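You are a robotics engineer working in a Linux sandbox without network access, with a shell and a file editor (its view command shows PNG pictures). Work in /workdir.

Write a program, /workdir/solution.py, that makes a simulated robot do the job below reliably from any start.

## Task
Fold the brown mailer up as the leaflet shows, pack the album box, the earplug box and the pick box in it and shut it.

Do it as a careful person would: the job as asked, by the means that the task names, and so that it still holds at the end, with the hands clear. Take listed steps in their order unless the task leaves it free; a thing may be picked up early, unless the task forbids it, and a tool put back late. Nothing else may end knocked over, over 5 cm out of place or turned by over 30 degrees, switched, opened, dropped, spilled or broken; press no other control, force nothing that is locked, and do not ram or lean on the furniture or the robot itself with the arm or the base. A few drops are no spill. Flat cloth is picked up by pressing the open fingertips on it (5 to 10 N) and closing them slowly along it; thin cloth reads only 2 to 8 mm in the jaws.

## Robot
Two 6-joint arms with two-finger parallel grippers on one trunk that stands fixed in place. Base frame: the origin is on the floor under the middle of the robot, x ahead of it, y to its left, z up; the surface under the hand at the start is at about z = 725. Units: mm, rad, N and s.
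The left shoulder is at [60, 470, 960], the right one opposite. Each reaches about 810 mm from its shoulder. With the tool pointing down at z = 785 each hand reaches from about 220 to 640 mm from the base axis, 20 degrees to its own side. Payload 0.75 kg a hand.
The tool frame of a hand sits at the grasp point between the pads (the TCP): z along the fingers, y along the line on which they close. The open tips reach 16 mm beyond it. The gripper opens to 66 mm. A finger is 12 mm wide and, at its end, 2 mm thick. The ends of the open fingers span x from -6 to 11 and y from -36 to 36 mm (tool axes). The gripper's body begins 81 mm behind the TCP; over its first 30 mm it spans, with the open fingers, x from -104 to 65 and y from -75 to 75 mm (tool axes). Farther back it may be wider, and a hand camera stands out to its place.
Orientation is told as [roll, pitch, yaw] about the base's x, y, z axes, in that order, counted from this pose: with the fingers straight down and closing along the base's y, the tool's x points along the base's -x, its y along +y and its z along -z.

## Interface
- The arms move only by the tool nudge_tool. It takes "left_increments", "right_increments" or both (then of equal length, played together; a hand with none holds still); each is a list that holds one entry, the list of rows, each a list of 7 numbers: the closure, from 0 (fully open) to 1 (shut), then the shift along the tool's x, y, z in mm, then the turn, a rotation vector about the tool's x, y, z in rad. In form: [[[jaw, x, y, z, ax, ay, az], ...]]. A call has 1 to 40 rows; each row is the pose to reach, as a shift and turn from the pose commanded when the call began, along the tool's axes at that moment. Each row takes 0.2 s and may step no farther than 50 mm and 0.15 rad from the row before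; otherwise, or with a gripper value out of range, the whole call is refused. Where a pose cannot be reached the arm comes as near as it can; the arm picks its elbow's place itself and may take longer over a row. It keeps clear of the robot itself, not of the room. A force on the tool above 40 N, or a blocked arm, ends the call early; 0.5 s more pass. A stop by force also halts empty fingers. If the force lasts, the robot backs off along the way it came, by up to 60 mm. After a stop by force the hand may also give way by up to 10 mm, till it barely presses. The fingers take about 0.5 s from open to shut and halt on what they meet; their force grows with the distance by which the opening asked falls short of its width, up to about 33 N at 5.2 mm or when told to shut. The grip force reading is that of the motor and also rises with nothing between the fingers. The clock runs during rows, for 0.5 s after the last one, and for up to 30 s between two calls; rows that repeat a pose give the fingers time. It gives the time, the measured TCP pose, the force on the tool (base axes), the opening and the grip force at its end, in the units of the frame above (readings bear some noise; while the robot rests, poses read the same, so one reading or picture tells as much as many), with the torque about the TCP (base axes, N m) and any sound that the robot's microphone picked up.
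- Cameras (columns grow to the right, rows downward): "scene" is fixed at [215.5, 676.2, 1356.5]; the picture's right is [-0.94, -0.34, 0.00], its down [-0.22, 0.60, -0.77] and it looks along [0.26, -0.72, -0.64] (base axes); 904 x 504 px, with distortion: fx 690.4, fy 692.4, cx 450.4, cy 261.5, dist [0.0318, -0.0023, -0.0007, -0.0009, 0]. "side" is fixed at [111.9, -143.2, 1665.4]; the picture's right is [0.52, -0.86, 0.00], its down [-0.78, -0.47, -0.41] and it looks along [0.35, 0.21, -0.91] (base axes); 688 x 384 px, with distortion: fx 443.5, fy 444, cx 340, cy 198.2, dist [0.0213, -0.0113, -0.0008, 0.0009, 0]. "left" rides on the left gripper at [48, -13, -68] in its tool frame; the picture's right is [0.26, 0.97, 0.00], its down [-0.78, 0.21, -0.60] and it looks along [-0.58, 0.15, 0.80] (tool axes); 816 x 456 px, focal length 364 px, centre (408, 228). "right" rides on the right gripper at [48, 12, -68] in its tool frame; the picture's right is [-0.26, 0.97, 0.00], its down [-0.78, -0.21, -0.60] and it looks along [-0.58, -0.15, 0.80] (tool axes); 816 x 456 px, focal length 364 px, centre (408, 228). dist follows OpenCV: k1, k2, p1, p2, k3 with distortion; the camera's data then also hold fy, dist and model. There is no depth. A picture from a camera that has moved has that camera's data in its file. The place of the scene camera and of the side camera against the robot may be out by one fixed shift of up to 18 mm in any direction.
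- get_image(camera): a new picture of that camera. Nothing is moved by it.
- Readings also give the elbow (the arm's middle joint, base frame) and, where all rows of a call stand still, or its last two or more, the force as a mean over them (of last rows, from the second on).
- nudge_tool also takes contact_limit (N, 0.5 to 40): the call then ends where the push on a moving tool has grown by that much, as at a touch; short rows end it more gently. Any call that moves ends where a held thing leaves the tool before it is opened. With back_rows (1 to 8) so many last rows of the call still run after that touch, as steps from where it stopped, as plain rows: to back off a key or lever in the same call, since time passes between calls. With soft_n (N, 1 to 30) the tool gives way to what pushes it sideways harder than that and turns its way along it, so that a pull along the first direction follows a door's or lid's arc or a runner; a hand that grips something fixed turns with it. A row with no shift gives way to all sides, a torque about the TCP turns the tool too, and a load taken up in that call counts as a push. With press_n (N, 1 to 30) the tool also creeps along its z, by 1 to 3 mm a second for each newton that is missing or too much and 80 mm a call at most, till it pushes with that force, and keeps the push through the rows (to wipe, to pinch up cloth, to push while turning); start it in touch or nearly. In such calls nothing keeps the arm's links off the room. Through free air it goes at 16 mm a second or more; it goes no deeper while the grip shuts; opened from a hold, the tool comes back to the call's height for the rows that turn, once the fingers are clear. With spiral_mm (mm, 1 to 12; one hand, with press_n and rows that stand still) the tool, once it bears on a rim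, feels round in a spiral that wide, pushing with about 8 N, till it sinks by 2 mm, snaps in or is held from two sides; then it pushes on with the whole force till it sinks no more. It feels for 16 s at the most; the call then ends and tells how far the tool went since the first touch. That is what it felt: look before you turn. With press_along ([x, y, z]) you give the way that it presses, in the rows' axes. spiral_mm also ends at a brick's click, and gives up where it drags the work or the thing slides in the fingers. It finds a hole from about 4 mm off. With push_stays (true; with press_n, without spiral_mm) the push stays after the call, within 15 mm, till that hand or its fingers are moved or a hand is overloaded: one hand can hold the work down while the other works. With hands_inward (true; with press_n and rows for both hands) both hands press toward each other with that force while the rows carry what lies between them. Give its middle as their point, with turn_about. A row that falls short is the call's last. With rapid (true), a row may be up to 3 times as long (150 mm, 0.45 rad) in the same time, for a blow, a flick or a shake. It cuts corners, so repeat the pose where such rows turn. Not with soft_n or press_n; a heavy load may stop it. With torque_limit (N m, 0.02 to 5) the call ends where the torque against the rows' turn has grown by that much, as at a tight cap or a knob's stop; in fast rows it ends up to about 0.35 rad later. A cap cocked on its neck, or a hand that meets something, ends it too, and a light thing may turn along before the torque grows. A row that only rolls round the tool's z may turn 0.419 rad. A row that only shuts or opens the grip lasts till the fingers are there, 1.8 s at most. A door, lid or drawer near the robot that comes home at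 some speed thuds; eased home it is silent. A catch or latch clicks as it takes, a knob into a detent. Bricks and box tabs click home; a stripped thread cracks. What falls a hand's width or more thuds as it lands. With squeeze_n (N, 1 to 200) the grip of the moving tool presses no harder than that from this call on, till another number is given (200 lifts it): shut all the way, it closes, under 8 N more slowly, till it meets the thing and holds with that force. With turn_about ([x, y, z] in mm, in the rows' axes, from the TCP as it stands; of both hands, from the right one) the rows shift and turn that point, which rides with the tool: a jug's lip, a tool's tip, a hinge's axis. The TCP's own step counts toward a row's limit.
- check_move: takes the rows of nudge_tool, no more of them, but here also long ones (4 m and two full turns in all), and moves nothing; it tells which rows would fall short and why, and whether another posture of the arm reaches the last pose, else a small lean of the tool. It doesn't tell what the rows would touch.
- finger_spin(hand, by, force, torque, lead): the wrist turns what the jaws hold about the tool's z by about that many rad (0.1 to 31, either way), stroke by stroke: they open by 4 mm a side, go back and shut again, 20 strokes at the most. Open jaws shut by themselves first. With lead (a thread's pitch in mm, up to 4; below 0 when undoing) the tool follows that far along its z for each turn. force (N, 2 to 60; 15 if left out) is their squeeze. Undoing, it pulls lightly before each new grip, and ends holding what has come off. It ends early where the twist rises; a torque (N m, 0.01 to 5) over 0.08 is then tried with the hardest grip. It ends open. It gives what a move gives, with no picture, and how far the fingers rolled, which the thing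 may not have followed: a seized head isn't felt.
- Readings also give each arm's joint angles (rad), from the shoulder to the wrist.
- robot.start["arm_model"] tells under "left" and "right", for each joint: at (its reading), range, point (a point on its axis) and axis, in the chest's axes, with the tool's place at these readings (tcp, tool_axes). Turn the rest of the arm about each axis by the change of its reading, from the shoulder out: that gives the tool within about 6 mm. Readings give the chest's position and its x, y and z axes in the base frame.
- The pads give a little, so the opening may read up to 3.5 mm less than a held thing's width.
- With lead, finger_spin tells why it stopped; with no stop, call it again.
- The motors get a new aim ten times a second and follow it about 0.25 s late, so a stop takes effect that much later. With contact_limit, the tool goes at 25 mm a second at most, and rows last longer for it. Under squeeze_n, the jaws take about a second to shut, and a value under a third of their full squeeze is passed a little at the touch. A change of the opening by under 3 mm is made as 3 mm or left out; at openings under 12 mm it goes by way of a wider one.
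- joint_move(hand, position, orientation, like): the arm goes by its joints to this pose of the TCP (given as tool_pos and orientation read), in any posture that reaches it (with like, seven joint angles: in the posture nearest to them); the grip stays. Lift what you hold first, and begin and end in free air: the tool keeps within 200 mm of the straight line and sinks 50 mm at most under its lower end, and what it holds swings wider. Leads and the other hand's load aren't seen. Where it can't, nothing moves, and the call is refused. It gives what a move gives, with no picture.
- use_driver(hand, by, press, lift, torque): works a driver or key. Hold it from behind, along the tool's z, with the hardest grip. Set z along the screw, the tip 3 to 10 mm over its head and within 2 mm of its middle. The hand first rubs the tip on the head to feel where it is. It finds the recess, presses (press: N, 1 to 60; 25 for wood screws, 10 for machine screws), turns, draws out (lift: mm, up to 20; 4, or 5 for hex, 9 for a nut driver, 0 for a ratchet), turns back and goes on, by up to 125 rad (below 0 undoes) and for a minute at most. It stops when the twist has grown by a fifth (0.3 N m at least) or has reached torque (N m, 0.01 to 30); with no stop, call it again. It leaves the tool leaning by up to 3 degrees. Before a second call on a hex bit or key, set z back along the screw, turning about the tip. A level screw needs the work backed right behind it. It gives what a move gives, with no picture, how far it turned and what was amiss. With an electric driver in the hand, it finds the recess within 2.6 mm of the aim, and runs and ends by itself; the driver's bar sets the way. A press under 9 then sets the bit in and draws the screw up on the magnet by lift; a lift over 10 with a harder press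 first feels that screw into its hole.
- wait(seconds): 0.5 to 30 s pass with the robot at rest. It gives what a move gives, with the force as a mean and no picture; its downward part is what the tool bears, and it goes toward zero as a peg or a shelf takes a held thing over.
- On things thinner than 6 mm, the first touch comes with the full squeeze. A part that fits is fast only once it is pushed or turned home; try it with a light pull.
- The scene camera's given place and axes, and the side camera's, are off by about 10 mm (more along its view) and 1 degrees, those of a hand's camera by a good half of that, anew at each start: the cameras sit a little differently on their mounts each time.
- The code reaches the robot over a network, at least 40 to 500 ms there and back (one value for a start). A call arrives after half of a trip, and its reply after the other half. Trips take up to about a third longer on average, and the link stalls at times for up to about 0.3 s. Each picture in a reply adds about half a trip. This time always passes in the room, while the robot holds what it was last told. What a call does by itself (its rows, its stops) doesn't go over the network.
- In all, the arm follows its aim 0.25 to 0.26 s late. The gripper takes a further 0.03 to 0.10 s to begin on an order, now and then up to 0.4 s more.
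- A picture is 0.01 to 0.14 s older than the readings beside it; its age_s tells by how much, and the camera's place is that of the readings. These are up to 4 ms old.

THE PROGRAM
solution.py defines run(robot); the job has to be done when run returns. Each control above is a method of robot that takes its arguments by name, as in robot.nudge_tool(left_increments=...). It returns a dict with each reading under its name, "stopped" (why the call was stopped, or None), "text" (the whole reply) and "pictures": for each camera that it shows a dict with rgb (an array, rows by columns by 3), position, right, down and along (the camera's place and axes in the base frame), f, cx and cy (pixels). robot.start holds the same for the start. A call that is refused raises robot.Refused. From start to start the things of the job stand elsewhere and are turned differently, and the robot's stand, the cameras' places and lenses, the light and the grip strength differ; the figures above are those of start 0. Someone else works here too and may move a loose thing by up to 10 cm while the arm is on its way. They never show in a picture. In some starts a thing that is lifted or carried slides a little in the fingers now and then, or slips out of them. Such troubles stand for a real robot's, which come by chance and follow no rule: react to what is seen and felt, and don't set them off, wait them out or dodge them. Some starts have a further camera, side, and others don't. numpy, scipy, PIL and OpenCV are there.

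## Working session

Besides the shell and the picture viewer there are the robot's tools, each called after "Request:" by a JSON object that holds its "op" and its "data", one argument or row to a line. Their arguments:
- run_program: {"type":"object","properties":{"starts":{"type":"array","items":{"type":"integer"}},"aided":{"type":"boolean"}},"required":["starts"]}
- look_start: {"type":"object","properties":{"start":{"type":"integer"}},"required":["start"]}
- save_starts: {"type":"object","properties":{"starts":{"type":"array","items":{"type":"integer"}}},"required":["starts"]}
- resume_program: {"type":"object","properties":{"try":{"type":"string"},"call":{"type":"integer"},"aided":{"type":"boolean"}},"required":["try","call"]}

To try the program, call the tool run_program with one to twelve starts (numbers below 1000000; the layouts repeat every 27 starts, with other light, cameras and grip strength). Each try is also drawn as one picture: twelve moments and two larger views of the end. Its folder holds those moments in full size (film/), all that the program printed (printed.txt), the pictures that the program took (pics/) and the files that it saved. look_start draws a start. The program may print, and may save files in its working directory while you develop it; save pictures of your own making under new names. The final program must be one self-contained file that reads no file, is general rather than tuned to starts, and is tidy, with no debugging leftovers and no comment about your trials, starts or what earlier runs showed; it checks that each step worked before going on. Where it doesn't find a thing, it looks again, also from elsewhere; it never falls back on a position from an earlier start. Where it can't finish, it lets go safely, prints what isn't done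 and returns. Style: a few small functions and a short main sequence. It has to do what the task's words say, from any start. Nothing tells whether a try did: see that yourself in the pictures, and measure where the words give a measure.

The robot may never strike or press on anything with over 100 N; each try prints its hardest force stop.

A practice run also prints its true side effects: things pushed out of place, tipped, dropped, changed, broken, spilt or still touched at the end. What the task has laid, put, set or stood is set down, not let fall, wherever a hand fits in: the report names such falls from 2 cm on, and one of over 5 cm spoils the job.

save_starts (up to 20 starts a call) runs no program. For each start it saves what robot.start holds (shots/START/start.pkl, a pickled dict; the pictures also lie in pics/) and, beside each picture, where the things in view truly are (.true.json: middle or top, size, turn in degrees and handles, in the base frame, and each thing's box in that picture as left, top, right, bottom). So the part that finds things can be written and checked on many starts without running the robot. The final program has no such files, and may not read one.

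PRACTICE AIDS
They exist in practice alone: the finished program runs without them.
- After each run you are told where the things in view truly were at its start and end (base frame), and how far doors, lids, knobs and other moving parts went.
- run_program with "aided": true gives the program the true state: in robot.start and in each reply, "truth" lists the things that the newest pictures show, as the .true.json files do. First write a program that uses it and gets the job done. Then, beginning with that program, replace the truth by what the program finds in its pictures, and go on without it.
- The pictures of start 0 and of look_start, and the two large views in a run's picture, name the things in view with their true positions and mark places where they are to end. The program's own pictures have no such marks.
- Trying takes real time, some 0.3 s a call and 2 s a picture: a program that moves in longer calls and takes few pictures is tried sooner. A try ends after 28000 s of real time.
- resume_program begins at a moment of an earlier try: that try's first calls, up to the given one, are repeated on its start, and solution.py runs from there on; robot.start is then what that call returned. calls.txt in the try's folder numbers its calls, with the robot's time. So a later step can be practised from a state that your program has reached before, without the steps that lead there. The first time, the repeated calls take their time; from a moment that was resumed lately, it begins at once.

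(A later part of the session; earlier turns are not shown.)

```bash
cd /workdir; cat s2/f_ops.py
```

```text
# ---------------------------------------------------------------- waypoints

FLAT, NONE = CARD + 0.2, (0, 0, 0)
FOLDING_SITE, PACKING_SITE = np.array([[362.0, 0, TABLE_Z, 0], [377.0, 0, TABLE_Z, 0]])


def at(pose, point, axes, width, finger=0, push=NONE):
    """The waypoint that puts a fingertip (+1 or -1 along the tool's y; 0: between them) on a point of a thing's frame."""
    R = rz(pose[3]) @ axes
    return Step(placed(pose, point) - R @ [4, finger * width / 2, 0], R, float(width), rz(pose[3]) @ push)


def way(arm, point, axes, width=0, finger=0, push=NONE):
    """A waypoint in the mailer's frame, told as for the left hand and mirrored for the right one."""
    flip, (yaw, lean, toward) = np.array([1, arm.side, 1]), axes
    return at(arm.body.mailer, flip * point, tool(yaw * arm.side, lean, toward * arm.side), width, finger * arm.side, flip * push)


def off(arm, step, u=0, v=0, z=0):
    """A waypoint without its push, shifted along the mailer's axes, v toward the arm's own side."""
    return step._replace(p=step.p + rz(arm.body.mailer[3]) @ (u, v * arm.side, z), push=np.zeros(3))


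OVERVIEWS = [(330, 290, 990), (330, 150, 990), (440, 330, 960)]


def overview(arm, place=OVERVIEWS[0]):
    """A waypoint high over the arm's own side of the table."""
    return Step(np.multiply(place, [1.0, arm.side, 1.0]), tool(0, 20, 0), 66.0)


def over_mailer(arm, point, axes):
    """A waypoint for a look at the mailer, kept away from the trunk however the mailer lies."""
    x, y, z, turn = arm.body.mailer
    yaw, lean, toward = axes
    return at(np.array([max(x, 300), y, z, np.clip(turn, -0.2, 0.2)]), np.multiply(point, [1, arm.side, 1]), tool(yaw * arm.side, lean, toward * arm.side), 66)


def retire(*arms, u=-20):
    """Takes hands to where they are out of the way and look at the mailer."""
    arms[0].body.travel({arm: over_mailer(arm, (u, 185, 165), (-90, 6, 90)) for arm in arms})


def back_off(arm):
    """Lets go, draws the hand back and up, and settles where it is commanded to be."""
    opened = arm.goal._replace(width=min(arm.width + 14, 66.0), push=np.zeros(3))
    drawn = opened._replace(p=opened.p - 55 * opened.R[:, 2] * (opened.p[2] < TABLE_Z + 160))
    raised = drawn._replace(p=np.maximum(drawn.p, (0, -np.inf, TABLE_Z + 140)) + (0, 40 * arm.side, 0))
    arm.move([opened], 200, hold=2)
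    arm.move([drawn, raised], 100)
    arm.body.jump(arm, raised)


def let_off(body):
    """Gets both hands clear after a mishap."""
    for arm in body.arms:
        try:
            back_off(arm)
        except (Stopped, body.robot.Refused) as problem:
            print(f"The {arm.hand} hand did not get clear: {problem}")


def pinch(arm, thing, least, most, squeeze=200):
    """Shuts the fingers on a panel; one that springs about between them can end the move early."""
    shut = arm.goal._replace(width=0.0)
    try:
        arm.move([shut], 80, hold=3, squeeze_n=squeeze)
    except Stopped:
        arm.move([shut], 80, hold=3)
    if not (least < arm.width < most and arm.grip > 9):
        raise Lost(f"the {thing} is not in the {arm.hand} hand")


# ---------------------------------------------------------------- holding the blank down

def press(arms, spot, axes, width, push, turn=0.0):
    """Sets the open fingertips on the flat card; turn (degrees) swivels both hands the same way."""
    def on(arm, v, z, force=NONE):
        return way(arm, (spot[0], spot[1] + v, z), np.add(axes, (turn * arm.side, 0, turn * arm.side)), width, push=force)
    body = arms[0].body
    body.travel({arm: on(arm, 45, 95) for arm in arms})
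    body.move({arm: [on(arm, 0, 35), on(arm, 0, 9)] for arm in arms}, 200, free=True)
    body.move({arm: [on(arm, 0, FLAT), on(arm, 0, FLAT, push)] for arm in arms}, 50)


def press_back(body, force=8):
    press(body.arms, (92, 84), (-90, 25, 90), 38, (0, 0, -force), -np.degrees(body.mailer[3]))
    return body.arms


def press_side(*arms, force=18):
    press(arms, (0, 144), (-90, 38, 90), 62, (0, 0, -force))


def press_sides(body):
    """Bears on both side walls, or on the farther one if the other is too near the trunk; returns the arms that do."""
    near, far = sorted(body.arms, key=lambda arm: way(arm, (0, 250, 0), NONE).p[0])
    arms = body.arms if way(near, (0, 250, 0), NONE).p[0] > 255 else [far]
    press_side(*arms, force=8)
    return arms


def let_go(*arms):
    arms[0].body.move({arm: [off(arm, arm.goal), off(arm, arm.goal, z=30), off(arm, arm.goal, v=45, z=92)] for arm in arms}, 180, rest=False)


def drag(arms, goal):
    """Slides the mailer to another pose under the hands that bear on it, and lets go."""
    body, paths = arms[0].body, {}
    start, poses = body.mailer, np.linspace(body.mailer, goal, 6)
    for arm in arms:
        own = rz(start[3]).T @ (arm.goal.p - start[:3])
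        places = [placed(pose, own) for pose in poses]
        paths[arm] = [Step(p, rz(pose[3] - start[3]) @ arm.goal.R, arm.goal.width, 3.5 * d / max(np.linalg.norm(d), 1) - (0, 0, 6))
                      for pose, p, d in zip(poses, places, np.gradient(places, axis=0))]
    body.move(paths, 60, hold=2, rest=False)
    body.mailer = goal
    let_go(*arms)


# ---------------------------------------------------------------- front and back wall

END = {"front": -1, "back": 1}


def prise_ear(arm, holder, wall):
    """Pushes a fingertip against the rim of a flat ear and swings the ear up by it, so that it stays a little raised."""
    u, rim, radius, axes = 82 * END[wall], 124.7, 44.7, (0, 25, 90)

    def on_rim(angle, force, down=0):
        c, s = np.cos(np.radians(angle)), np.sin(np.radians(angle))
        return way(arm, (u, rim - radius + radius * c + s, CARD / 2 + radius * s - c), axes, 40, 1, (0, -force * c, -force * s - down))
    press([holder], (u, 30), (-90, 25, 90), 46, (0, -4, -17))
    arm.travel(way(arm, (u, rim + 20, 60), axes, 40, 1))
    arm.move([way(arm, (u, rim + 7, z), axes, 40, 1) for z in (30, 6)], 200, free=True)
    arm.move([way(arm, (u, rim + 6, 1), axes, 40, 1, (0, 0, f)) for f in (0, -3)] + [on_rim(0, 0, 3), on_rim(0, 10, 3)], 30, rest=False)
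    arm.move([on_rim(0, 10), on_rim(3, 10), on_rim(7, 10)], 3, rest=False)
    arm.move([on_rim(a, 10 - a / 15) for a in (12, 20, 30, 40, 57)], 22, rest=False)
    arm.move([off(arm, arm.goal), off(arm, arm.goal, v=25, z=8), off(arm, arm.goal, v=35, z=50)], 120, rest=False)
    let_go(holder)
    arm.body.angles[wall + " ear", arm.side] = 24


def under_wall(arm, wall, angle):
    """The lower finger under the end of the front or back wall."""
    spot = 104 * END[wall], np.interp(angle, (0, 30, 60, 90), (77, 73, 68, 62))
    place, push = face({wall: angle}, wall, spot, np.interp(angle, (0, 15, 40), (0, 3.3, 2.6)))
    if wall == "front":
        axes = np.clip(angle - 20, 0, 75), np.interp(angle, (0, 90, 130), (53, 55, 42)), 90
    else:
        axes = -np.clip(angle - 50, 0, 25), np.interp(angle, (0, 30), (53, 60)), 90
    return way(arm, place, axes, 60, 1, push + (0, np.interp(angle, (0, 20, 60), (-4, -2, 0)), 0))


def raise_wall(arm, holder, wall):
    """Slides a finger under the raised ear and swings the wall up."""
    def low(v, z, push=NONE):
        return way(arm, (104 * END[wall], v, z), (0, 53, 90), 60, 1, push)
    if wall == "back":
        top, rest = 80, 35
        press([holder], (-24, 25), (-90, 25, 90), 46, (0, -1, -16))
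    else:
        top, rest = 104, 52
        press([holder], (6, 53), (-180, 0, 0), 48, (0, 0, -20))
    arm.travel(low(150, 50))
    arm.move([low(142, 25), low(142, 7)], 150, free=True)
    arm.move([low(110, 5.5), low(90, 5, (0, -1, 0)), under_wall(arm, wall, 5)], 45, rest=False)
    arm.move([under_wall(arm, wall, a) for a in np.linspace(8, top, 24)], 50, hold=4, rest=False)
    arm.move([off(arm, under_wall(arm, wall, a)) for a in np.linspace(top - 7, rest - 8, 5)], 100)
    arm.move([off(arm, arm.goal, v=65, z=10), off(arm, arm.goal, v=95, z=40)], 150)
    let_go(holder)
    arm.body.angles[wall] = rest


def swing_lid(arm):
    """Swings the back wall over by the far end of the lid."""
    def behind(angle, force):
        place, push = face({"back": angle}, "tuck", (232, 52), force)
        return way(arm, place, (-np.clip(angle + 25, 55, 95), 60, 90), 40, 1, push)
    start = arm.body.angles["back"] - 5
    first, last = behind(start, 0), behind(66, 0)
    arm.travel(off(arm, first, -70, 130, 50))
    arm.move([off(arm, first, v=50), first], 200, free=True)
    arm.move([behind(a, 0.7) for a in np.linspace(start + 2, 135, 9)], 130, hold=6, rest=False)
    arm.move([behind(a, 0) for a in np.linspace(135, 66, 6)] + [off(arm, last, v=95), off(arm, last, -70, 140)], 200)
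    arm.body.angles.update(back=66, lid=3)


# For each wall: its angle, the fingertips' distance from its crease and their v, the tool's axes, and the push.
OVERFOLD = {
    "back": [(55, 82, 64, (0, 60, 61), 0), (75, 88, 62, (0, 60, 57), 1), (100, 102, 44, (0, 55, 46), 1.5), (122, 88, 22, (0, 45, 35), 2.5),
             (135, 66, 12, (0, 35, 30), 4), (145, 60, 10, (0, 30, 30), 7), (155, 60, 10, (0, 28, 30), 11), (165, 60, 10, (0, 26, 30), 15)],
    "front": [(31, 73, 10, (180, 2, 180), 0), (44, 63, 10, (180, 6, 180), 1), (62, 59, 10, (180, 10, 180), 1.5),
              (80, 58, 10, (180, 14, 180), 2), (100, 58, 10, (180, 17, 180), 2.5), (122, 59, 10, (180, 20, 180), 3),
              (135, 59, 10, (180, 22, 180), 4), (141, 59, 10, (180, 23, 180), 5), (146, 59, 10, (180, 24, 180), 7), (151, 59, 10, (180, 25, 180), 9)]}


def on_wall(arm, wall, angle, r, v, axes, force):
    place, push = face({wall: angle}, wall, ((49 + r) * END[wall], v), force)
    return way(arm, place, axes, push=push)


def overfold(arm, wall):
    """Presses a wall far beyond upright, so that it springs back to about upright."""
    path = [on_wall(arm, wall, *row) for row in OVERFOLD[wall]]
    if wall == "back":
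        way_in = [off(arm, path[0], *shift) for shift in ((-20, 140, 50), (0, 100, 35), (0, 50, 8))]
        way_out = [off(arm, path[1], *shift) for shift in ((0, 110, 45), (-30, 150, 50))]
    else:
        way_in = [off(arm, path[0], *shift) for shift in ((0, 60, 110), (0, 0, 60))]
        way_out = [off(arm, path[2], *shift) for shift in ((-5, 10, 45), (-5, 120, 80))]
    arm.travel(way_in[0])
    arm.move([*way_in[1:], path[0]], 200, free=True)
    arm.move(path[1:-3], 80, rest=False)
    arm.move(path[-3:], 15, hold=15, rest=False)
    arm.move([off(arm, step) for step in path[:1 if wall == "front" else 0:-1]] + way_out, 140)
    rest, ears = (89, -28) if wall == "back" else (85, -5)
    arm.body.angles.update({wall: rest, (wall + " ear", 1): ears, (wall + " ear", -1): ears})


def stand_back(arm, angle):
    """Pushes the back wall upright again."""
    def behind(back, toward, force):
        place, push = face({"back": back, "lid": 4}, "lid", (131, 62), force)
        return way(arm, place, (0, 60, toward), push=push)
    path = [behind(64, 54, 0), behind(78, 50, 0.5), behind(angle, 46, 1)]
    aside = [off(arm, path[0], -45, 185, 25), off(arm, path[0], v=120, z=25)]
    arm.travel(aside[0])
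    arm.move([aside[1], off(arm, path[0], v=40), path[0]], 200)
    arm.move(path[1:], 80, hold=10, rest=False)
    arm.move([off(arm, path[1]), off(arm, path[0], v=30), *aside[::-1]], 150)
    arm.body.angles["back"] = 85


# ---------------------------------------------------------------- ears and side walls

def on_front(arm, z, width, push=0):
    return way(arm, (-50.5, 36 + 0.6 * (z - 50), z), (-90, 33, 90), width, push=(0, 0, -push))


def grip_front(arm):
    """Takes the front wall between the fingers, sets the mailer right by it, and bears down on it."""
    arm.travel(off(arm, on_front(arm, 105, 50), v=40, z=15))
    arm.move([on_front(arm, z, 50) for z in (105, 50)], 200, free=True)
    pinch(arm, "front wall", 1, 6)
    arm.body.mailer, arm.body.angles["front"] = PACKING_SITE, 90
    arm.move([on_front(arm, 50, 0), on_front(arm, 50, 0, 12)], 40)


def leave_front(arm):
    held = off(arm, arm.goal)
    opened = held._replace(width=30.0)
    arm.move([held])
    arm.move([opened, opened._replace(width=31.0), off(arm, opened, v=36, z=60), off(arm, opened, v=80, z=80)], 150)


def on_ear(arm, wall, angle, force=0.0):
    ear = wall + " ear", 1
    if wall == "front":
        place, push = face({wall: 90, ear: angle}, ear, (-80, 114), force)
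        return way(arm, place - (np.interp(angle, (0, 60, 135), (6, 5, 0)), 0, 0), (5, 56, 98), push=push)
    place, push = face({wall: 86 + 5.5 * force * np.cos(np.radians(angle)), ear: angle}, ear, (73, 114), force)
    return way(arm, place + (np.interp(angle, (0, 60, 135), (4, 3, 0)), 0, 0), (-60, 60, np.interp(angle, (0, 90), (95, 110))), push=push)


def fold_ear(arm, wall):
    first, last = on_ear(arm, wall, -68), on_ear(arm, wall, 70)
    arm.travel(off(arm, first, v=100, z=50))
    arm.move([off(arm, first, v=45, z=10), first], 200, free=True)
    arm.move([on_ear(arm, wall, a, 2) for a in np.linspace(-40, 139 + 3 * END[wall], 14)], 50, hold=12, rest=False)
    arm.move([on_ear(arm, wall, a) for a in (120, 95)] + [last, off(arm, last, v=55, z=20), off(arm, last, v=120, z=55)], 130)
    arm.body.angles[wall + " ear", arm.side] = 75


def side_angles(outer, rolled, side=1):
    top = min(0.75 * rolled, 90)
    return {("outer", side): outer, ("top", side): top, ("inner", side): rolled - top}


def under_side(arm, angle, force=0.0):
    place, push = face(side_angles(angle, min(angle, 12) * force), ("inner", 1), (-15, 208), force)
    return way(arm, place, (0, 53, 90), 56, 1, push)


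def raise_side(arm, holder):
    """The holder lifts the mailer, so that a finger gets under the side wall's end; that finger swings the wall up."""
    def low(v, z):
        return way(arm, (-15, v, z), (0, 53, 90), 56, 1)
    body, held = arm.body, holder.goal
    tilt = rz(body.mailer[3]) @ rx(np.radians(6) * arm.side) @ rz(-body.mailer[3])
    arm.travel(low(250, 70))
    body.move({holder: [off(holder, held), off(holder, held, z=16)._replace(R=tilt @ held.R)], arm: [low(250, 50), low(250, 7)]}, 150)
    arm.move([low(208, 6.5)])
    body.move({holder: [off(holder, held), held], arm: [under_side(arm, a) for a in (6, 10)]}, 60, rest=False)
    arm.move([under_side(arm, a, 1) for a in np.linspace(20, 88, 8)], rest=False)
    arm.move([under_side(arm, a) for a in (70, 45)] + [off(arm, under_side(arm, 45), 0, v, z) for v, z in ((55, 0), (60, 65))], 200)
    body.angles.update(side_angles(42, 0, arm.side))


def leaning(out, back):
    """The axes of a hand that closes along v and leans to its own side and toward the robot by these angles."""
    R = rx(-np.radians(out)) @ ry(-np.radians(back))
    lean, toward = np.degrees(np.arccos(R[2, 2])), np.degrees(np.arctan2(R[1, 2], R[0, 2]))
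    return np.degrees(rotvec((tool(0, lean, toward) @ DOWN).T @ R)[2]), lean, toward


def rolling(arm, outer, rolled, force=2.0):
    """One finger on the inner wall; the hand twists so that the other one ends outside of the outer wall."""
< truncated lines 311-423 >
...gle = arm.body.angles["lid"], arm.body.angles.get(hold[0] if hold[0] == "tuck" else ("wing", arm.side), 0)
    first = on_flap(arm, hold, lid, angle, 66, 45)
    arm.travel(off(arm, first, -30, 50))
    arm.move([first, on_flap(arm, hold, lid, angle, 66)], 150, free=True)
    pinch(arm, "lid's flap", 1, 6)


def release_flap(arm, then, out=55):
    opened = off(arm, arm.goal)._replace(width=22.0)
    drawn = opened._replace(p=opened.p - out * opened.R[:, 2])
    arm.move([opened, drawn], 120)
    arm.move([off(arm, drawn, *then)], 200)


def bend_wing(arm):
    pinch_flap(arm, WING_HOLD)
    fold_flap(arm, WING_HOLD, -15, 120)
    release_flap(arm, (-20, 120, 0))


def on_wing(arm, lid, angle, r, force=0.0):
    place, push = face({"back": 89, "lid": lid, WING: angle}, WING, (179, 72 + r), force)
    return way(arm, place, (0, 58, 90), push=push)


def lead_wings_in(driver, pusher):
    """One hand swings the lid down by the wing that it pinches, while the other one holds the other wing in."""
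    def both(rows):
        return {driver: [on_flap(driver, DRIVING_HOLD, lid, 52 + 44 * t, down=down) for lid, t, down in rows],
                pusher: [on_wing(pusher, lid, 62 + 35 * t, 33, 2 * t) for lid, t, down in rows]}
    body, lid = driver.body, driver.body.angles["lid"]
    start = min(lid, 8)
    first = on_wing(pusher, start, 35, 36)
    driver.move([on_flap(driver, DRIVING_HOLD, a, body.angles["wing", driver.side], down=3) for a in np.linspace(lid, start, 5)], 80)
    pusher.travel(off(pusher, first, v=50))
    pusher.move([first, on_wing(pusher, start, 58, 34)], free=True)
    body.move(both([(start, t, 4) for t in (0, 0.3, 0.6, 1)]), hold=2, rest=False)
    body.move(both([(a, 1, 4) for a in np.linspace(start, 10, 4)] + [(20, 1, 3), (28, 1, 3), (38, 1, 2), (48, 1, 2)]), 80, hold=4, rest=False)
    body.move({pusher: [off(pusher, pusher.goal, v=70, z=10)], driver: [on_flap(driver, DRIVING_HOLD, 44, 90, down=2)]})
    body.angles.update({"lid": 42, ("wing", 1): 88, ("wing", -1): 88})


def on_lid(arm, angle, r, force=0.0, over=0.0):
    place, push = face({"back": 90, "lid": angle}, "lid", (120 + r, 0), 1)
    return way(arm, place - over * push, (-30, 40, 62), push=force * push)


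def back_lid(arm):
    """Sets the fingertips behind the lid's crease, where they keep the mailer from tipping."""
    lid = arm.body.angles["lid"]
    arm.travel(off(arm, on_lid(arm, lid, 24, over=20), -20, 130, 70))
    arm.move([on_lid(arm, lid, 24, over=over) for over in (20, 0)], free=True)


def sink_lid(arm, backer):
    """Takes the lid down and up again by the pinched tuck flap, so that it springs back less."""
    for lids in ((49, 55), (49, 43)):
        arm.body.move({arm: [on_flap(arm, TUCK_HOLD, lid, 0, down=1) for lid in lids], backer: [on_lid(backer, lid, 24) for lid in lids]}, 60, hold=3)
    arm.body.angles.update(lid=43, tuck=0)


def leave_lid(arm):
    clear = on_lid(arm, 30, 24, over=25)
    arm.move([clear, off(arm, clear, -10, 140, 70)], 150)


def before_tuck(arm, lid, tuck, force=0.0, over=0.0):
    place, push = face({"back": 90, "lid": lid, "tuck": tuck}, "tuck", (np.interp(tuck, (60, 110), (264, 256)), 0), 1)
    return way(arm, place - over * push, (0, 54, 180), push=force * push)


def tuck_in(arm, presser):
    """One hand holds the tuck flap in till its end is behind the front wall; the other one presses the lid down."""
    def behind(angle, force=0.0, over=0.0):
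        return on_lid(presser, angle, 45, force, over)
    body, lid, tuck = arm.body, arm.body.angles["lid"], arm.body.angles["tuck"]
    first, stop = before_tuck(arm, lid, tuck, over=25), way(arm, (-52, 0, 55), (0, 47, 180))
    body.travel({arm: off(arm, first, 20, 70, 70), presser: off(presser, behind(lid, over=20), -20, 130, 50)})
    body.move({arm: [first], presser: [behind(lid, over=over) for over in (20, 4)]}, 120, free=True)
    rows = [(lid, tuck, 1), ((lid + 39) / 2, (tuck + 87) / 2, 1.5), (39, 87, 1.5)]
    body.move({arm: [before_tuck(arm, *row) for row in rows], presser: [behind(row[0], over=over) for row, over in zip(rows, (4, 4, 2))]}, 40, rest=False)
    body.move({arm: [before_tuck(arm, 40, a, 2) for a in (99, 110, 120)], presser: [behind(39, 2.5)]}, 40, hold=2, rest=False)
    body.move({arm: [before_tuck(arm, *row, 2) for row in ((48, 117), (57, 113))], presser: [behind(48, 4), behind(59, 5)]}, 30, hold=3, rest=False)
    arm.move([off(arm, arm.goal, -26, 0, 2), off(arm, stop, -10), stop], 60)
    presser.move([behind(a, 5) for a in (66, 74, 82, 91)] + [behind(92, 8)], 40, hold=5)
    body.move({presser: [behind(90, over=10), off(presser, behind(90, over=90), v=130)],
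               arm: [off(arm, stop, -12, 0, 10), off(arm, stop, 0, 70, 110)]}, 120)
    body.angles.update({"lid": 90, "tuck": 88})


def press_top(arm, u, v, force, lean=0):
    """Presses the shut fingertips on the top of the mailer; the hand may lean away from the open lid."""
    def over(z, push=0):
        return way(arm, (u, v, z), (-90, lean, 180), push=(0, 0, -push))
    arm.travel(off(arm, over(140), v=40))
    arm.move([over(125), over(85)], 150)
    arm.move([over(74), over(73, force)], 40, hold=4)
    arm.move([over(74), over(125), off(arm, over(150), v=100)], 150)


# ---------------------------------------------------------------- the boxes

GRIP_HEIGHT = 6.0
HAND_CORNERS = np.array([(-104, 0, -97), (65, 0, -84), (20, 76, -95), (20, -76, -95), (-30, 76, -95), (-30, -76, -95)])
LEAFLET_X, LEAFLET_SLOPE, LEAFLET_HALF, TRUNK_X, TRUNK_Z = 585, np.radians(60), 310, 180, 833
MOUTH = prism(mirrored([(-47, 74), (47, 74)]), 1) + (0, 0, 71)
PARKING_X = {"earplug": 510, "pick": 610, "album": 500}


def find_boxes(body, names):
    """Looks over the table, from one place after another, till these boxes are found."""
    missing = set(names)
    for place in OVERVIEWS:
        body.travel({arm: overview(arm, place) for arm in body.arms})
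        views = look_round(body, *body.arms)
        body.table = table_middle(views) if body.table is None else body.table
        for name in list(missing):
            pose = fit_box(views, name, abs(PLAN[..., 1] - body.table) < TABLE_HALF)
            if pose is not None:
                body.boxes[name] = pose
                missing.remove(name)
        if not missing:
            return
    raise Failed("not found: the " + " and the ".join(name + " box" for name in missing))


def sight_box(arm, name):
    """Looks at a box from close by; returns by how much (mm) it lies elsewhere than was thought."""
    old = arm.body.boxes[name]
    pose = fit_box([look(arm.body, arm.hand)], name, np.linalg.norm(PLAN - old[:3], axis=-1) < 120)
    if pose is None:
        raise Lost(f"the {name} box is not where it was seen")
    pose[3] = old[3] + (pose[3] - old[3] + np.pi / 2) % np.pi - np.pi / 2
    arm.body.boxes[name] = pose
    return np.linalg.norm((pose - old) * [1, 1, 0, 40])


def grasp_at(pose, hold, height=0.0):
    """The hand over a box; near the trunk it leans away a little."""
    yaw, lean, turn = hold
    away = rz(-pose[3] - turn) @ ry(np.interp(pose[0], (250, 300), (0.14, 0))) @ rz(pose[3] + turn)
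    return at(pose + [0, 0, 0, turn], (0, 0, GRIP_HEIGHT + height), away @ tool(yaw, lean, 180), 66)


def room(arm, pose, hold):
    """How easily the arm reaches a box with this hold, clear of the leaflet and the trunk; from 0 up it does."""
    low, high = grasp_at(pose, hold), grasp_at(pose, hold, 90)
    x, y, z = (low.p + HAND_CORNERS @ low.R.T).T
    leaflet = np.maximum((z - TABLE_Z) * np.cos(LEAFLET_SLOPE) - (x - max(LEAFLET_X, pose[0] + 40)) * np.sin(LEAFLET_SLOPE), abs(y - arm.body.table) - LEAFLET_HALF)
    return min(arm.ease(low) - 5, arm.ease(high) - 5, max(leaflet.min() / 20, -4), np.maximum(x - TRUNK_X, z - TRUNK_Z).min(), 0.8)


def hold_for(arm, name):
    """The first hold (the hand's yaw and lean on the box, and the box's end) that has room."""
    kinds = [(0, 0), (0, 20)] if name == "album" else [(180, 10), (180, 17), (180, 25), (0, 25)]
    return max(((yaw, lean, turn) for yaw, lean in kinds for turn in (0, np.pi)), key=lambda hold: room(arm, arm.body.boxes[name], hold))


def box_in_hand(arm, name):
    return abs(arm.width - BOXES[name][1] + 1.5) < 5


def check_box(arm, name):
    if not box_in_hand(arm, name):
        raise Lost(f"the {name} box is not in the {arm.hand} hand")


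def hover(arm, name, height):
    """Brings the open hand to that height over a box, looks at it from there, and returns the hold."""
    boxes = arm.body.boxes
    for _ in range(3):
        hold = hold_for(arm, name)
        arm.travel(grasp_at(boxes[name], hold, 90))
        arm.move([grasp_at(boxes[name], hold, height)], 150, free=True)
        if sight_box(arm, name) < 12:
            return hold
        arm.move([off(arm, arm.goal, z=90 - height)], 150)
    raise Lost(f"the {name} box does not lie still")


def pick_up(arm, name, hold):
    arm.move([grasp_at(arm.body.boxes[name], hold, z) for z in (20, 0)], 120, free=True)
    arm.move([arm.goal._replace(width=0.0)], 200, hold=3, squeeze_n=15)
    arm.move([off(arm, arm.goal, z=45)], 150)
    check_box(arm, name)


def slipped(arm, name, hold):
    """Looks at the held box; returns how it has shifted and turned in the tool's axes."""
    grasp, (p, R) = grasp_at(PACKING_SITE, hold), arm.pose()
    own = (placed(PACKING_SITE, box_solid(name)) - grasp.p) @ grasp.R

    def slip(x):
        return np.array([x[0], 0, x[1]]), ry(np.radians(x[2]))
    trials = [varied(3, i, np.arange(-5, 6) * step) for i, step in enumerate((4, 2, 5))]
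    x, share = fit([look(arm.body, arm.hand)], name, lambda x: [p + (own @ slip(x)[1].T + slip(x)[0]) @ R.T], np.zeros(3), np.array([5, 2, 4]), trials)
    if share < 0.5 or abs(x[0]) > 14 or abs(x[2]) > 9:
        raise Lost(f"the {name} box slid in the fingers")
    return slip(x)


def lower(arm, name, path):
    """Takes the held box down the end of a path, lets go of it and goes back along the whole path."""
    arm.move([step._replace(width=0.0) for step in path[-3:-1]], 100, free=True)
    arm.move([path[-1]._replace(width=0.0)], 60)
    check_box(arm, name)
    path = [step._replace(width=BOXES[name][1] + 7.0) for step in path[::-1]]
    arm.move(path[:1], 400, hold=2)
    arm.move(path, 130)


def way_down(pose, hold):
    return [grasp_at(pose, hold, z)._replace(width=0.0) for z in (45, 28, 10, 1)]


def set_down(arm, name, hold, path):
    """Carries the held box along the path, allowing for how it sits in the fingers."""
    arm.travel(path[0])
    arm.move(path[1:-2], 150, free=True)
    check_box(arm, name)
    shift, turn = slipped(arm, name, hold)
    lower(arm, name, path[:-3] + [step._replace(p=step.p - step.R @ turn.T @ shift, R=step.R @ turn.T) for step in path[-3:]])


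def transfer(arm, name, hold, path):
    """Takes a box to the end of a path; if that fails with the box still in the hand, it goes back to where it lay."""
    back = way_down(arm.body.boxes[name], hold)
    pick_up(arm, name, hold)
    try:
        set_down(arm, name, hold, path)
    except Failed:
        if box_in_hand(arm, name):
            arm.move([off(arm, arm.goal, z=max(path[0].p[2] - arm.goal.p[2], 0)), path[0]], 150)
            arm.travel(back[0])
            lower(arm, name, back)
        raise


def way_in(arm, name, hold):
    """The path that takes a held box into the tray, onto those before it."""
    height = CARD + 16 * list(BOXES).index(name) + GRIP_HEIGHT + 2
    if name == "album":
        R, u, height = ry(np.radians(-9)) @ tool(-90 * arm.side, hold[1], 90 * arm.side), 6, height + 6
    else:
        lean = 22 if hold[0] == 0 else min(hold[1], 12)
        R, u, height = tool(hold[0], lean, 180), 4, height + 40 * np.sin(np.radians(hold[1] - lean))
    path = [at(arm.body.mailer, (u - back, 0, z), R, 0) for back, z in ((6, 110), (0, 95), (0, height + 10), (0, height))]
    return [off(arm, path[0], -20, 210, 0), *path]


def grown(cells, by):
    return cv2.dilate(cells, cv2.getStructuringElement(cv2.MORPH_ELLIPSE, (2 * (by // CELL) + 1,) * 2))


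def first_site(body):
    return np.array([np.clip(body.mailer[0], 297, 335), 0, TABLE_Z, 0])


def work_area(body):
    """The cells of the plan that the blank and the hands will sweep."""
    site = first_site(body)
    far = max(site[0] + 145, 435)
    hands = mirrored([(200, 285), (310, 285), (310, 385), (410, 385), (410, 265), (far, 265), (far, 190), (560, 190), (640, 150)])
    swept = [on_plan(pose, OUTLINE) for pose in np.linspace(body.mailer, site, 12)] + [on_plan(np.zeros(4), hands)]
    return grown(np.max(swept, axis=0), 12)


def footprint(name, pose):
    """The cells that a box covers, and those that the fingers need beside it."""
    return on_plan(pose, box_outline(name)), on_plan(pose, mirrored([(-14, 42), (14, 42)]))


def free_place(arm, name, hold):
    """A pose beside the work where a box can be set down with this hold, or None."""
    body, aside = arm.body, abs(PLAN[..., 1] - arm.body.table)
    others, fingers = np.max([footprint(other, pose) for other, pose in body.boxes.items() if other != name], axis=0)
    taken = np.any([work_area(body), grown(others, 8), fingers, aside > TABLE_HALF, (aside < LEAFLET_HALF) & (PLAN[..., 0] > LEAFLET_X)], axis=0)
    places = [np.array([x, v * arm.side, TABLE_Z, np.radians(yaw)]) for x in range(470, 650, 10) for v in range(230, 400, 10) for yaw in range(0, 360, 30)]
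    places.sort(key=lambda pose: np.linalg.norm(pose[:2] - (PARKING_X[name], 300 * arm.side)) + 20 * (1 - np.cos(pose[3] + hold[2])))
    for pose in places:
        box, beside = footprint(name, pose)
        if not (taken & box | others & beside).any() and room(arm, pose, hold) > 0:
            return pose


def way_aside(arm, name, hold):
    pose = free_place(arm, name, hold)
    if pose is None:
        raise Failed(f"there is no free place for the {name} box")
    return way_down(pose, hold)


def arm_for(body, name):
    return body.left if body.boxes[name][1] > 0 else body.right


def in_tray(body, name):
    """Whether the hands' cameras see a box through the tray's mouth."""
    retire(*body.arms)
    views = [look(body, arm.hand) for arm in body.arms]
    for view in views:
        view.focus(name)
    return covered(views, [placed(body.mailer, MOUTH)])[0] > 2500


def carry(body, name, path_for):
    """Moves a box with the nearer hand, and looks for it anew if it gets lost."""
    for height in (32, 32, 50, 24, 40):
        arm = arm_for(body, name)
        body.travel({arm: overview(arm) for arm in body.arms})
        try:
            hold = hover(arm, name, height)
            return transfer(arm, name, hold, path_for(arm, name, hold))
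        except (Lost, Stopped) as problem:
            print("Trying again:", problem)
            let_off(body)
            if body.fast and in_tray(body, name):
                return
            find_boxes(body, [name])
    raise Failed(f"the {name} box could not be moved")
```

```bash
cd /workdir; cat s2/c_motion.py; cat s2/g_main.py
```

```text
# ---------------------------------------------------------------- motion

SAG = np.array([0, 2.25, 2.6, 15, 20, 0]) / 1000
FRICTION = np.array([4.5, 6.0, 10.5, 5.0, 5.0, 7.0]) / 1000
FRICTION_PER_LOAD = np.array([0, 0.85, 0, 0, 0, 0]) / 1000
STIFFNESS = np.array([55.0, 250.0, 220.0, 80.0, 80.0, 30.0])

# A waypoint: the place between the fingertips, the tool's axes, the opening, and the push of the fingertips.
Step = namedtuple("Step", "p R width push", defaults=[np.zeros(3)])


class Arm:
    """One arm, with a model of its errors and of its soft joints."""

    def __init__(self, body, hand):
        self.body, self.hand, self.side = body, hand, SIDE[hand]
        self.errors, self.lag, self.sense = np.zeros(14), np.zeros((2, 6)), np.zeros(6)
        self.read(body.robot.start)
        self.resync(self.width)

    def read(self, reply):
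        self.q, self.width, self.grip = joints_of(reply, self.hand), reply[self.hand + "_gripper_width"], reply[self.hand + "_finger_force"]

    def resync(self, width):
        self.sent, self.goal = fk(self.hand, self.q), Step(*self.pose(), width)

    def pose(self):
        p, R = true_pose(self.hand, self.q, self.errors)
        return p + TIP * R[:, 2], R

    def joints(self, step):
        """The joint readings at which the fingertips really are at this waypoint."""
        q = ik(self.hand, step.p - TIP * step.R[:, 2], step.R)
        return q - joint_error(self.hand, q, self.errors)

    def step_at(self, q, width):
        p, R = true_pose(self.hand, q, self.errors)
        return Step(p + TIP * R[:, 2], R, width)

    def aim(self, q, sense, push):
        """The joint command that brings the soft joints to q, turning in that sense, with the fingertips pushing so."""
        load = gravity_torque(self.hand, q)
        axes, points, p, R = chain(self.hand, q)
        strain = np.cross(axes, (p + TIP * R[:, 2] - points) / 1000) @ push / STIFFNESS
        learnt = self.lag.mean(0) + sense * (self.lag[1] - self.lag[0]) / 2
        return q - SAG * load + sense * (FRICTION + FRICTION_PER_LOAD * abs(load)) + learnt + strain

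    def commands(self, steps):
        """Joint commands and openings that follow these waypoints; the jaws may skip a small last step, so they shut in a large one."""
        last, sense = (self.joints(self.goal), self.sense) if self.goal.push.any() else (self.q.copy(), np.zeros(6))
        out = []
        for step in steps:
            q = self.joints(step)
            turns = abs(q - last) > 0.0012
            sense, last = np.where(turns, np.sign(q - last), sense), np.where(turns, q, last)
            out.append((self.aim(q, sense, step.push), step.width if step.width > 3.1 else 0.0))
        self.sense, self.goal = sense, steps[-1]
        return out

    def learn(self):
        """Takes note of how far each joint stays behind after a move through free air."""
        miss = self.joints(self.goal) - self.q
        for j in np.flatnonzero(self.sense):
            self.lag[int(self.sense[j] > 0), j] += 0.3 * np.clip(miss[j], -0.006, 0.006)

    def ease(self, step):
        """How far, roughly in degrees, a waypoint is from the arm's limits and from a straight wrist."""
        q = self.joints(step)
        reach = np.linalg.norm(UPPER_ARM) + FOREARM - np.linalg.norm(step.p - (TIP + HAND) * step.R[:, 2] - shoulder(self.hand))
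        return min(reach, np.degrees(min(q[4] - 0.1, *(q - JOINT_RANGE[:, 0]), *(JOINT_RANGE[:, 1] - q))))

    def move(self, path, speed=100, **options):
        self.body.move({self: path}, speed, **options)

    def travel(self, step, speed=220):
        self.body.travel({self: step}, speed)


def blend(a, b, t):
    return Step(a.p + t * (b.p - a.p), a.R @ rotmat(t * rotvec(a.R.T @ b.R)), a.width + t * (b.width - a.width), a.push + t * (b.push - a.push))


def span(a, b):
    return max(np.linalg.norm(b.p - a.p), 330 * np.linalg.norm(rotvec(a.R.T @ b.R)), abs(b.width - a.width) / 2, np.linalg.norm(b.push - a.push), 0.01)


def timed(paths, speed):
    """Cuts paths with equally many waypoints into rows that are played together, easing in and out."""
    spans = np.max([[span(a, b) for a, b in zip(path, path[1:])] for path in paths], axis=0)
    marks = np.r_[0, np.cumsum(spans)]
    stride, done, stops = speed / 5, 0.0, []
    while done < marks[-1]:
        done += min(stride, max(0.6 * (marks[-1] - done), 2.0), max(1.5 * done, 0.5 * stride))
        stops.append(done)
    parts = np.interp(stops, marks, np.arange(len(marks)))
    index = np.minimum(parts.astype(int), len(spans) - 1)
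    return [[blend(path[i], path[i + 1], part - i) for part, i in zip(parts, index)] for path in paths]


class Body:
    """Both arms, and what is known of the things on the table."""

    def __init__(self, robot):
        self.robot, self.heard = robot, ""
        self.left, self.right = self.arms = [Arm(self, hand) for hand in SIDE]
        self.mailer, self.angles, self.fast, self.boxes, self.table = None, {}, set(), {}, None
        self.cameras = {name: None for name in robot.start["pictures"] if name not in SIDE}

    def take(self, reply):
        for arm in self.arms:
            arm.read(reply)
        self.heard += reply.get("heard") or ""
        return reply

    def send(self, commands, **options):
        for first in range(0, len(next(iter(commands.values()))), 40):
            rows = {arm.hand + "_increments": [[]] for arm in commands}
            for arm, command in commands.items():
                p0, R0 = arm.sent
                for q, width in command[first:first + 40]:
                    arm.sent = p, R = fk(arm.hand, q)
                    row = [np.clip(1 - width / 66, 0, 1), *(R0.T @ (p - p0)), *rotvec(R0.T @ R)]
                    rows[arm.hand + "_increments"][0].append([round(float(x), 5) for x in row])
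            reply = self.take(self.robot.nudge_tool(**rows, **options))
            stopped = reply["stopped"] or next((key for key in reply if "out of reach" in key), None)
            if stopped:
                for arm in commands:
                    arm.resync(arm.goal.width)
                raise Stopped(stopped)

    def move(self, paths, speed=100, free=False, hold=0, rest=True, **options):
        """Moves each arm through its waypoints. Free moves touch nothing; with rest, the joints' friction is let off at the end."""
        count = max(map(len, paths.values()))
        rows = timed([[arm.goal, *path, *path[-1:] * (count - len(path))] for arm, path in paths.items()], speed)
        commands = {}
        for arm, steps in zip(paths, rows):
            commands[arm] = arm.commands(steps + steps[-1:] * (1 + hold))
            if rest:
                commands[arm].append((arm.aim(arm.joints(arm.goal), arm.sense / 2, arm.goal.push), arm.goal.width))
        self.send(commands, **options)
        if free:
            for arm in paths:
                arm.learn()

    def travel(self, goals, speed=220):
        """Takes hands through free air to these waypoints, by their joints."""
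        paths = {arm: [arm.step_at(q, goal.width) for q in np.linspace(arm.joints(arm.goal), arm.joints(goal), 13)[1:-1]] + [goal]
                 for arm, goal in goals.items()}
        self.move(paths, speed, free=True)

    def jump(self, arm, step):
        """Goes to a waypoint in free air; from then on the commanded pose is known exactly."""
        arm.sent, arm.goal = fk(arm.hand, arm.aim(arm.joints(step), 0, step.push)), step
        angles = Rotation.from_matrix(arm.sent[1] @ DOWN).as_euler("xyz")
        self.take(self.robot.joint_move(hand=arm.hand, position=arm.sent[0].tolist(), orientation=angles.tolist()))


# ---------------------------------------------------------------- the job

SURVEY = [((-10, 125, 120), (-90, 0, 0)), ((-20, 130, 130), (-80, 25, 110)), ((-30, 110, 130), (-10, 0, 0)),
          ((0, 100, 130), (0, 25, 80)), ((50, 110, 130), (-120, 15, 20)), ((30, 160, 150), (-90, 12, -90))]


def find_blank(body):
    for place in OVERVIEWS:
        for arm in body.arms:
            body.jump(arm, overview(arm, place))
        body.mailer = spot(look_round(body, *body.arms), "mailer")
        if body.mailer is not None:
            body.mailer[3] = (body.mailer[3] + np.pi) % (2 * np.pi) - np.pi
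            return
    raise Failed("the blank was not found")


def calibrate_arms(body):
    """Each hand looks at the blank from several sides and touches it; tells whether all of that agrees."""
    sightings = []
    for arm in body.arms:
        park = arm.goal
        for number, (point, axes) in enumerate(SURVEY):
            arm.travel(over_mailer(arm, point, axes), 180)
            view = look(body, arm.hand)
            sightings.append((view, match_blank(view, body.mailer, (20, 10, 5, 3, 3) if number else (40, 30, 20, 10, 5, 3, 3))))
            misfit = calibrate(body, sightings)
        arm.travel(park)
    if misfit < 1.5:
        retire(*body.arms)
        press_back(body, 13)
        misfit = calibrate(body, sightings, body.arms)
        let_go(*body.arms)
    retire(*body.arms)
    share, pose, _ = fit_mailer(body, [look(body, arm.hand) for arm in body.arms], ())
    body.travel({arm: overview(arm) for arm in body.arms})
    return misfit < 1.5 and share > 0.85 and np.linalg.norm((pose - body.mailer) * [1, 1, 0, 100]) < 4


def survey(body):
    """Finds the blank, and calibrates the arms and the fixed cameras on its rim."""
    for _ in range(3):
        find_blank(body)
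        if calibrate_arms(body):
            for name in list(body.cameras):
                view = look(body, name)
                found = len(match_blank(view, body.mailer, (24, 16, 10, 5, 3, 3))[0])
                body.cameras[name] = view.c, view.R
                if found < 100:
                    del body.cameras[name]
            return
        for arm in body.arms:
            arm.errors = np.zeros(14)
    raise Failed("the cameras could not be calibrated")


def clear_room(body):
    """Sets aside the boxes that lie where the blank is to be folded."""
    find_boxes(body, BOXES)
    names = [name for name in BOXES if (work_area(body) & footprint(name, body.boxes[name])[0]).any()]
    cramped = {arm_for(body, name) for name in names if free_place(arm_for(body, name), name, hold_for(arm_for(body, name), name)) is None}
    for name in BOXES:
        if name in names or arm_for(body, name) in cramped:
            carry(body, name, way_aside)
            find_boxes(body, [name])


def stands(body, needs):
    return all(low <= body.angles.setdefault(crease, 0) <= high for crease, (low, high) in needs.items())


def require(body, needs):
    if not stands(body, needs):
        raise Failed(f"these creases did not stay folded: {list(needs)}")


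def until(body, action, lookers, needs, tries=2, anyway=False, u=-20):
    """Does a step, again if need be, till the pictures (taken from abreast of u) show its creases at the needed angles."""
    for number in range(tries):
        if not stands(body, needs) or anyway and not number:
            action()
            retire(*lookers, u=u)
            inspect(body, lookers, needs)
    require(body, needs)


def look_again(body, creases=()):
    retire(*body.arms)
    inspect(body, body.arms, creases)


def slide_to(body, goal, take_hold, within):
    for _ in range(4):
        if np.all(abs(body.mailer - goal) < within):
            return
        drag(take_hold(body), goal)
        look_again(body)
    raise Failed("the blank could not be slid into place")


def slide_to_fold(body):
    slide_to(body, FOLDING_SITE, press_sides, (7, 15, 1, 0.05))


def lift_wall(body, wall, least):
    left, right = body.arms
    until(body, lambda: prise_ear(left, right, wall), body.arms, {(wall + " ear", 1): (12, 90)}, tries=5)
    until(body, lambda: raise_wall(left, right, wall), body.arms, {wall: (least, 100)})


def lift_back(body):
    look_again(body)
    if stands(body, {"back": (-5, 5), ("back ear", 1): (-5, 5)}):
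        slide_to(body, first_site(body), press_back, (12, 25, 1, 0.1))
    lift_wall(body, "back", 22)


def raise_lid(body):
    slide_to_fold(body)
    press_side(body.right)
    until(body, lambda: swing_lid(body.left), [body.left], {"back": (55, 110)})
    let_go(body.right)
    look_again(body)


def lift_front(body):
    lift_wall(body, "front", 42)


def stand_walls(body):
    left, right = body.arms
    slide_to_fold(body)
    press_side(right)
    until(body, lambda: overfold(left, "back"), [left], {"back": (79, 110)})
    until(body, lambda: overfold(left, "front"), [left], {"front": (74, 110)})
    let_go(right)
    look_again(body)


def fold_ears(body):
    for arm, holder in (body.arms, body.arms[::-1]):
        grip_front(holder)
        inspect(body, [arm])
        for wall in END:
            until(body, lambda: fold_ear(arm, wall), [arm], {(wall + " ear", arm.side): (18, 130)}, anyway=True, u=30)
        leave_front(holder)
        look_again(body)


def lock_wall(arm):
    """Works on a rolled wall till its tab clicks, as long as the pictures show that the wall stays up."""
    body, upright = arm.body, {("outer", arm.side): (80, 100)}
    for action in (press_wall, squeeze_wall, press_wall, squeeze_wall, press_wall):
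        if "click" not in body.heard:
            require(body, upright)
            action(arm)
            look_again(body, upright)
    if "click" not in body.heard:
        print(f"The {arm.hand} wall stays up, but its tab was not heard to click.")
    body.angles.update(rolled_wall(arm))
    body.fast.update(rolled_wall(arm))


def roll_wall(arm, holder):
    body = arm.body
    if body.angles.get(("inner", arm.side), 0) < 45:
        grip_front(holder)
        inspect(body, [arm])
        until(body, lambda: raise_side(arm, holder), [arm], {("outer", arm.side): (25, 90)})
        until(body, lambda: stand_back(arm, 85), [arm], {"back": (81, 100)})
        roll_side(arm)
        seat(arm)
        leave_front(holder)
        retire(holder)
        leave_side(arm)
        look_again(body, {("outer", arm.side)} - body.fast)
    if ("inner", arm.side) not in body.fast:
        lock_wall(arm)


def roll_right(body):
    roll_wall(body.right, body.left)


def bend_lid(body):
    left, right = body.arms
    grip_side(right)
    inspect(body, [left], ["lid"])
    until(body, lambda: open_lid(left), [left], {"lid": (-60, -12)})
    leave_side(right)
    look_again(body)


def roll_left(body):
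    roll_wall(body.left, body.right)


def pack(body):
    for name in list(BOXES)[len(BOXES) - len(body.boxes):]:
        carry(body, name, way_in)
        if not in_tray(body, name):
            find_boxes(body, [name])
            raise Failed(f"the {name} box is not in the mailer")
        del body.boxes[name]
        inspect(body, body.arms)


def fold_left_wing(body):
    left, right = body.arms
    grip_side(right)
    inspect(body, [left], ["lid"])
    until(body, lambda: bend_wing(left), [left], {WING: (50, 110)})
    leave_side(right)
    look_again(body, ["lid", WING])


def lead_wings(body):
    """Gets both of the lid's wings inside of the side walls; the right hand keeps hold of its wing."""
    left, right = body.arms
    if body.angles["lid"] < 0:
        grip_side(left)
        inspect(body, [right], ["lid"])
        pinch_flap(right, DRIVING_HOLD)
        fold_flap(right, DRIVING_HOLD, -12, 100)
        leave_side(left)
    else:
        pinch_flap(right, DRIVING_HOLD)
        body.mailer = PACKING_SITE
        right.move([on_flap(right, DRIVING_HOLD, body.angles["lid"], body.angles["wing", right.side])], 40)
    retire(left)
    inspect(body, [left], [WING])
    until(body, lambda: lead_wings_in(right, left), [left], {"lid": (36, 60), **WINGS_IN})


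def fold_tuck(body):
    left, right = body.arms
    pinch_flap(left, TUCK_HOLD)
    release_flap(right, (0, 50, 25), 48)
    back_lid(right)
    sink_lid(left, right)
    fold_flap(left, TUCK_HOLD, 43, 98)
    release_flap(left, (40, 40, 110))
    leave_lid(right)
    needs = {"lid": (15, 48), "tuck": (30, 100), **WINGS_IN}
    look_again(body, needs)
    require(body, needs)


def shut(body):
    if body.angles["lid"] < 56:
        lead_wings(body)
        fold_tuck(body)
        tuck_in(*body.arms)
        look_again(body, ["lid"])
        require(body, {"lid": (56, 110)})
    until(body, lambda: press_top(body.left, -22, 0, 8), body.arms, {"lid": (78, 110)})


def press_seams(body):
    for arm in body.arms:
        press_top(arm, 0, 79, 12)
    look_again(body, ["lid"])
    require(body, {"lid": (78, 110)})


STAGES = [survey, clear_room, lift_back, raise_lid, lift_front, stand_walls, fold_ears, roll_right, bend_lid, roll_left,
          pack, fold_left_wing, shut, press_seams]


def attempt(body, stage):
    """Does a stage; after a mishap it gets both hands clear, looks at all that may have moved and begins the stage again."""
    for number in range(4):
        try:
            if number and body.mailer is not None and stage is not survey:
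                look_again(body, [crease for crease in body.angles if crease not in body.fast and "ear" not in str(crease)])
            stage(body)
            return True
        except (Failed, body.robot.Refused, ValueError) as problem:
            print(f"{stage.__name__}: {problem}")
            let_off(body)
    return False


def run(robot):
    body = Body(robot)
    for number, stage in enumerate(STAGES):
        if not attempt(body, stage):
            print("Not done:", ", ".join(left.__name__ for left in STAGES[number:]))
            return
    print("The mailer is folded, packed and shut.")
```

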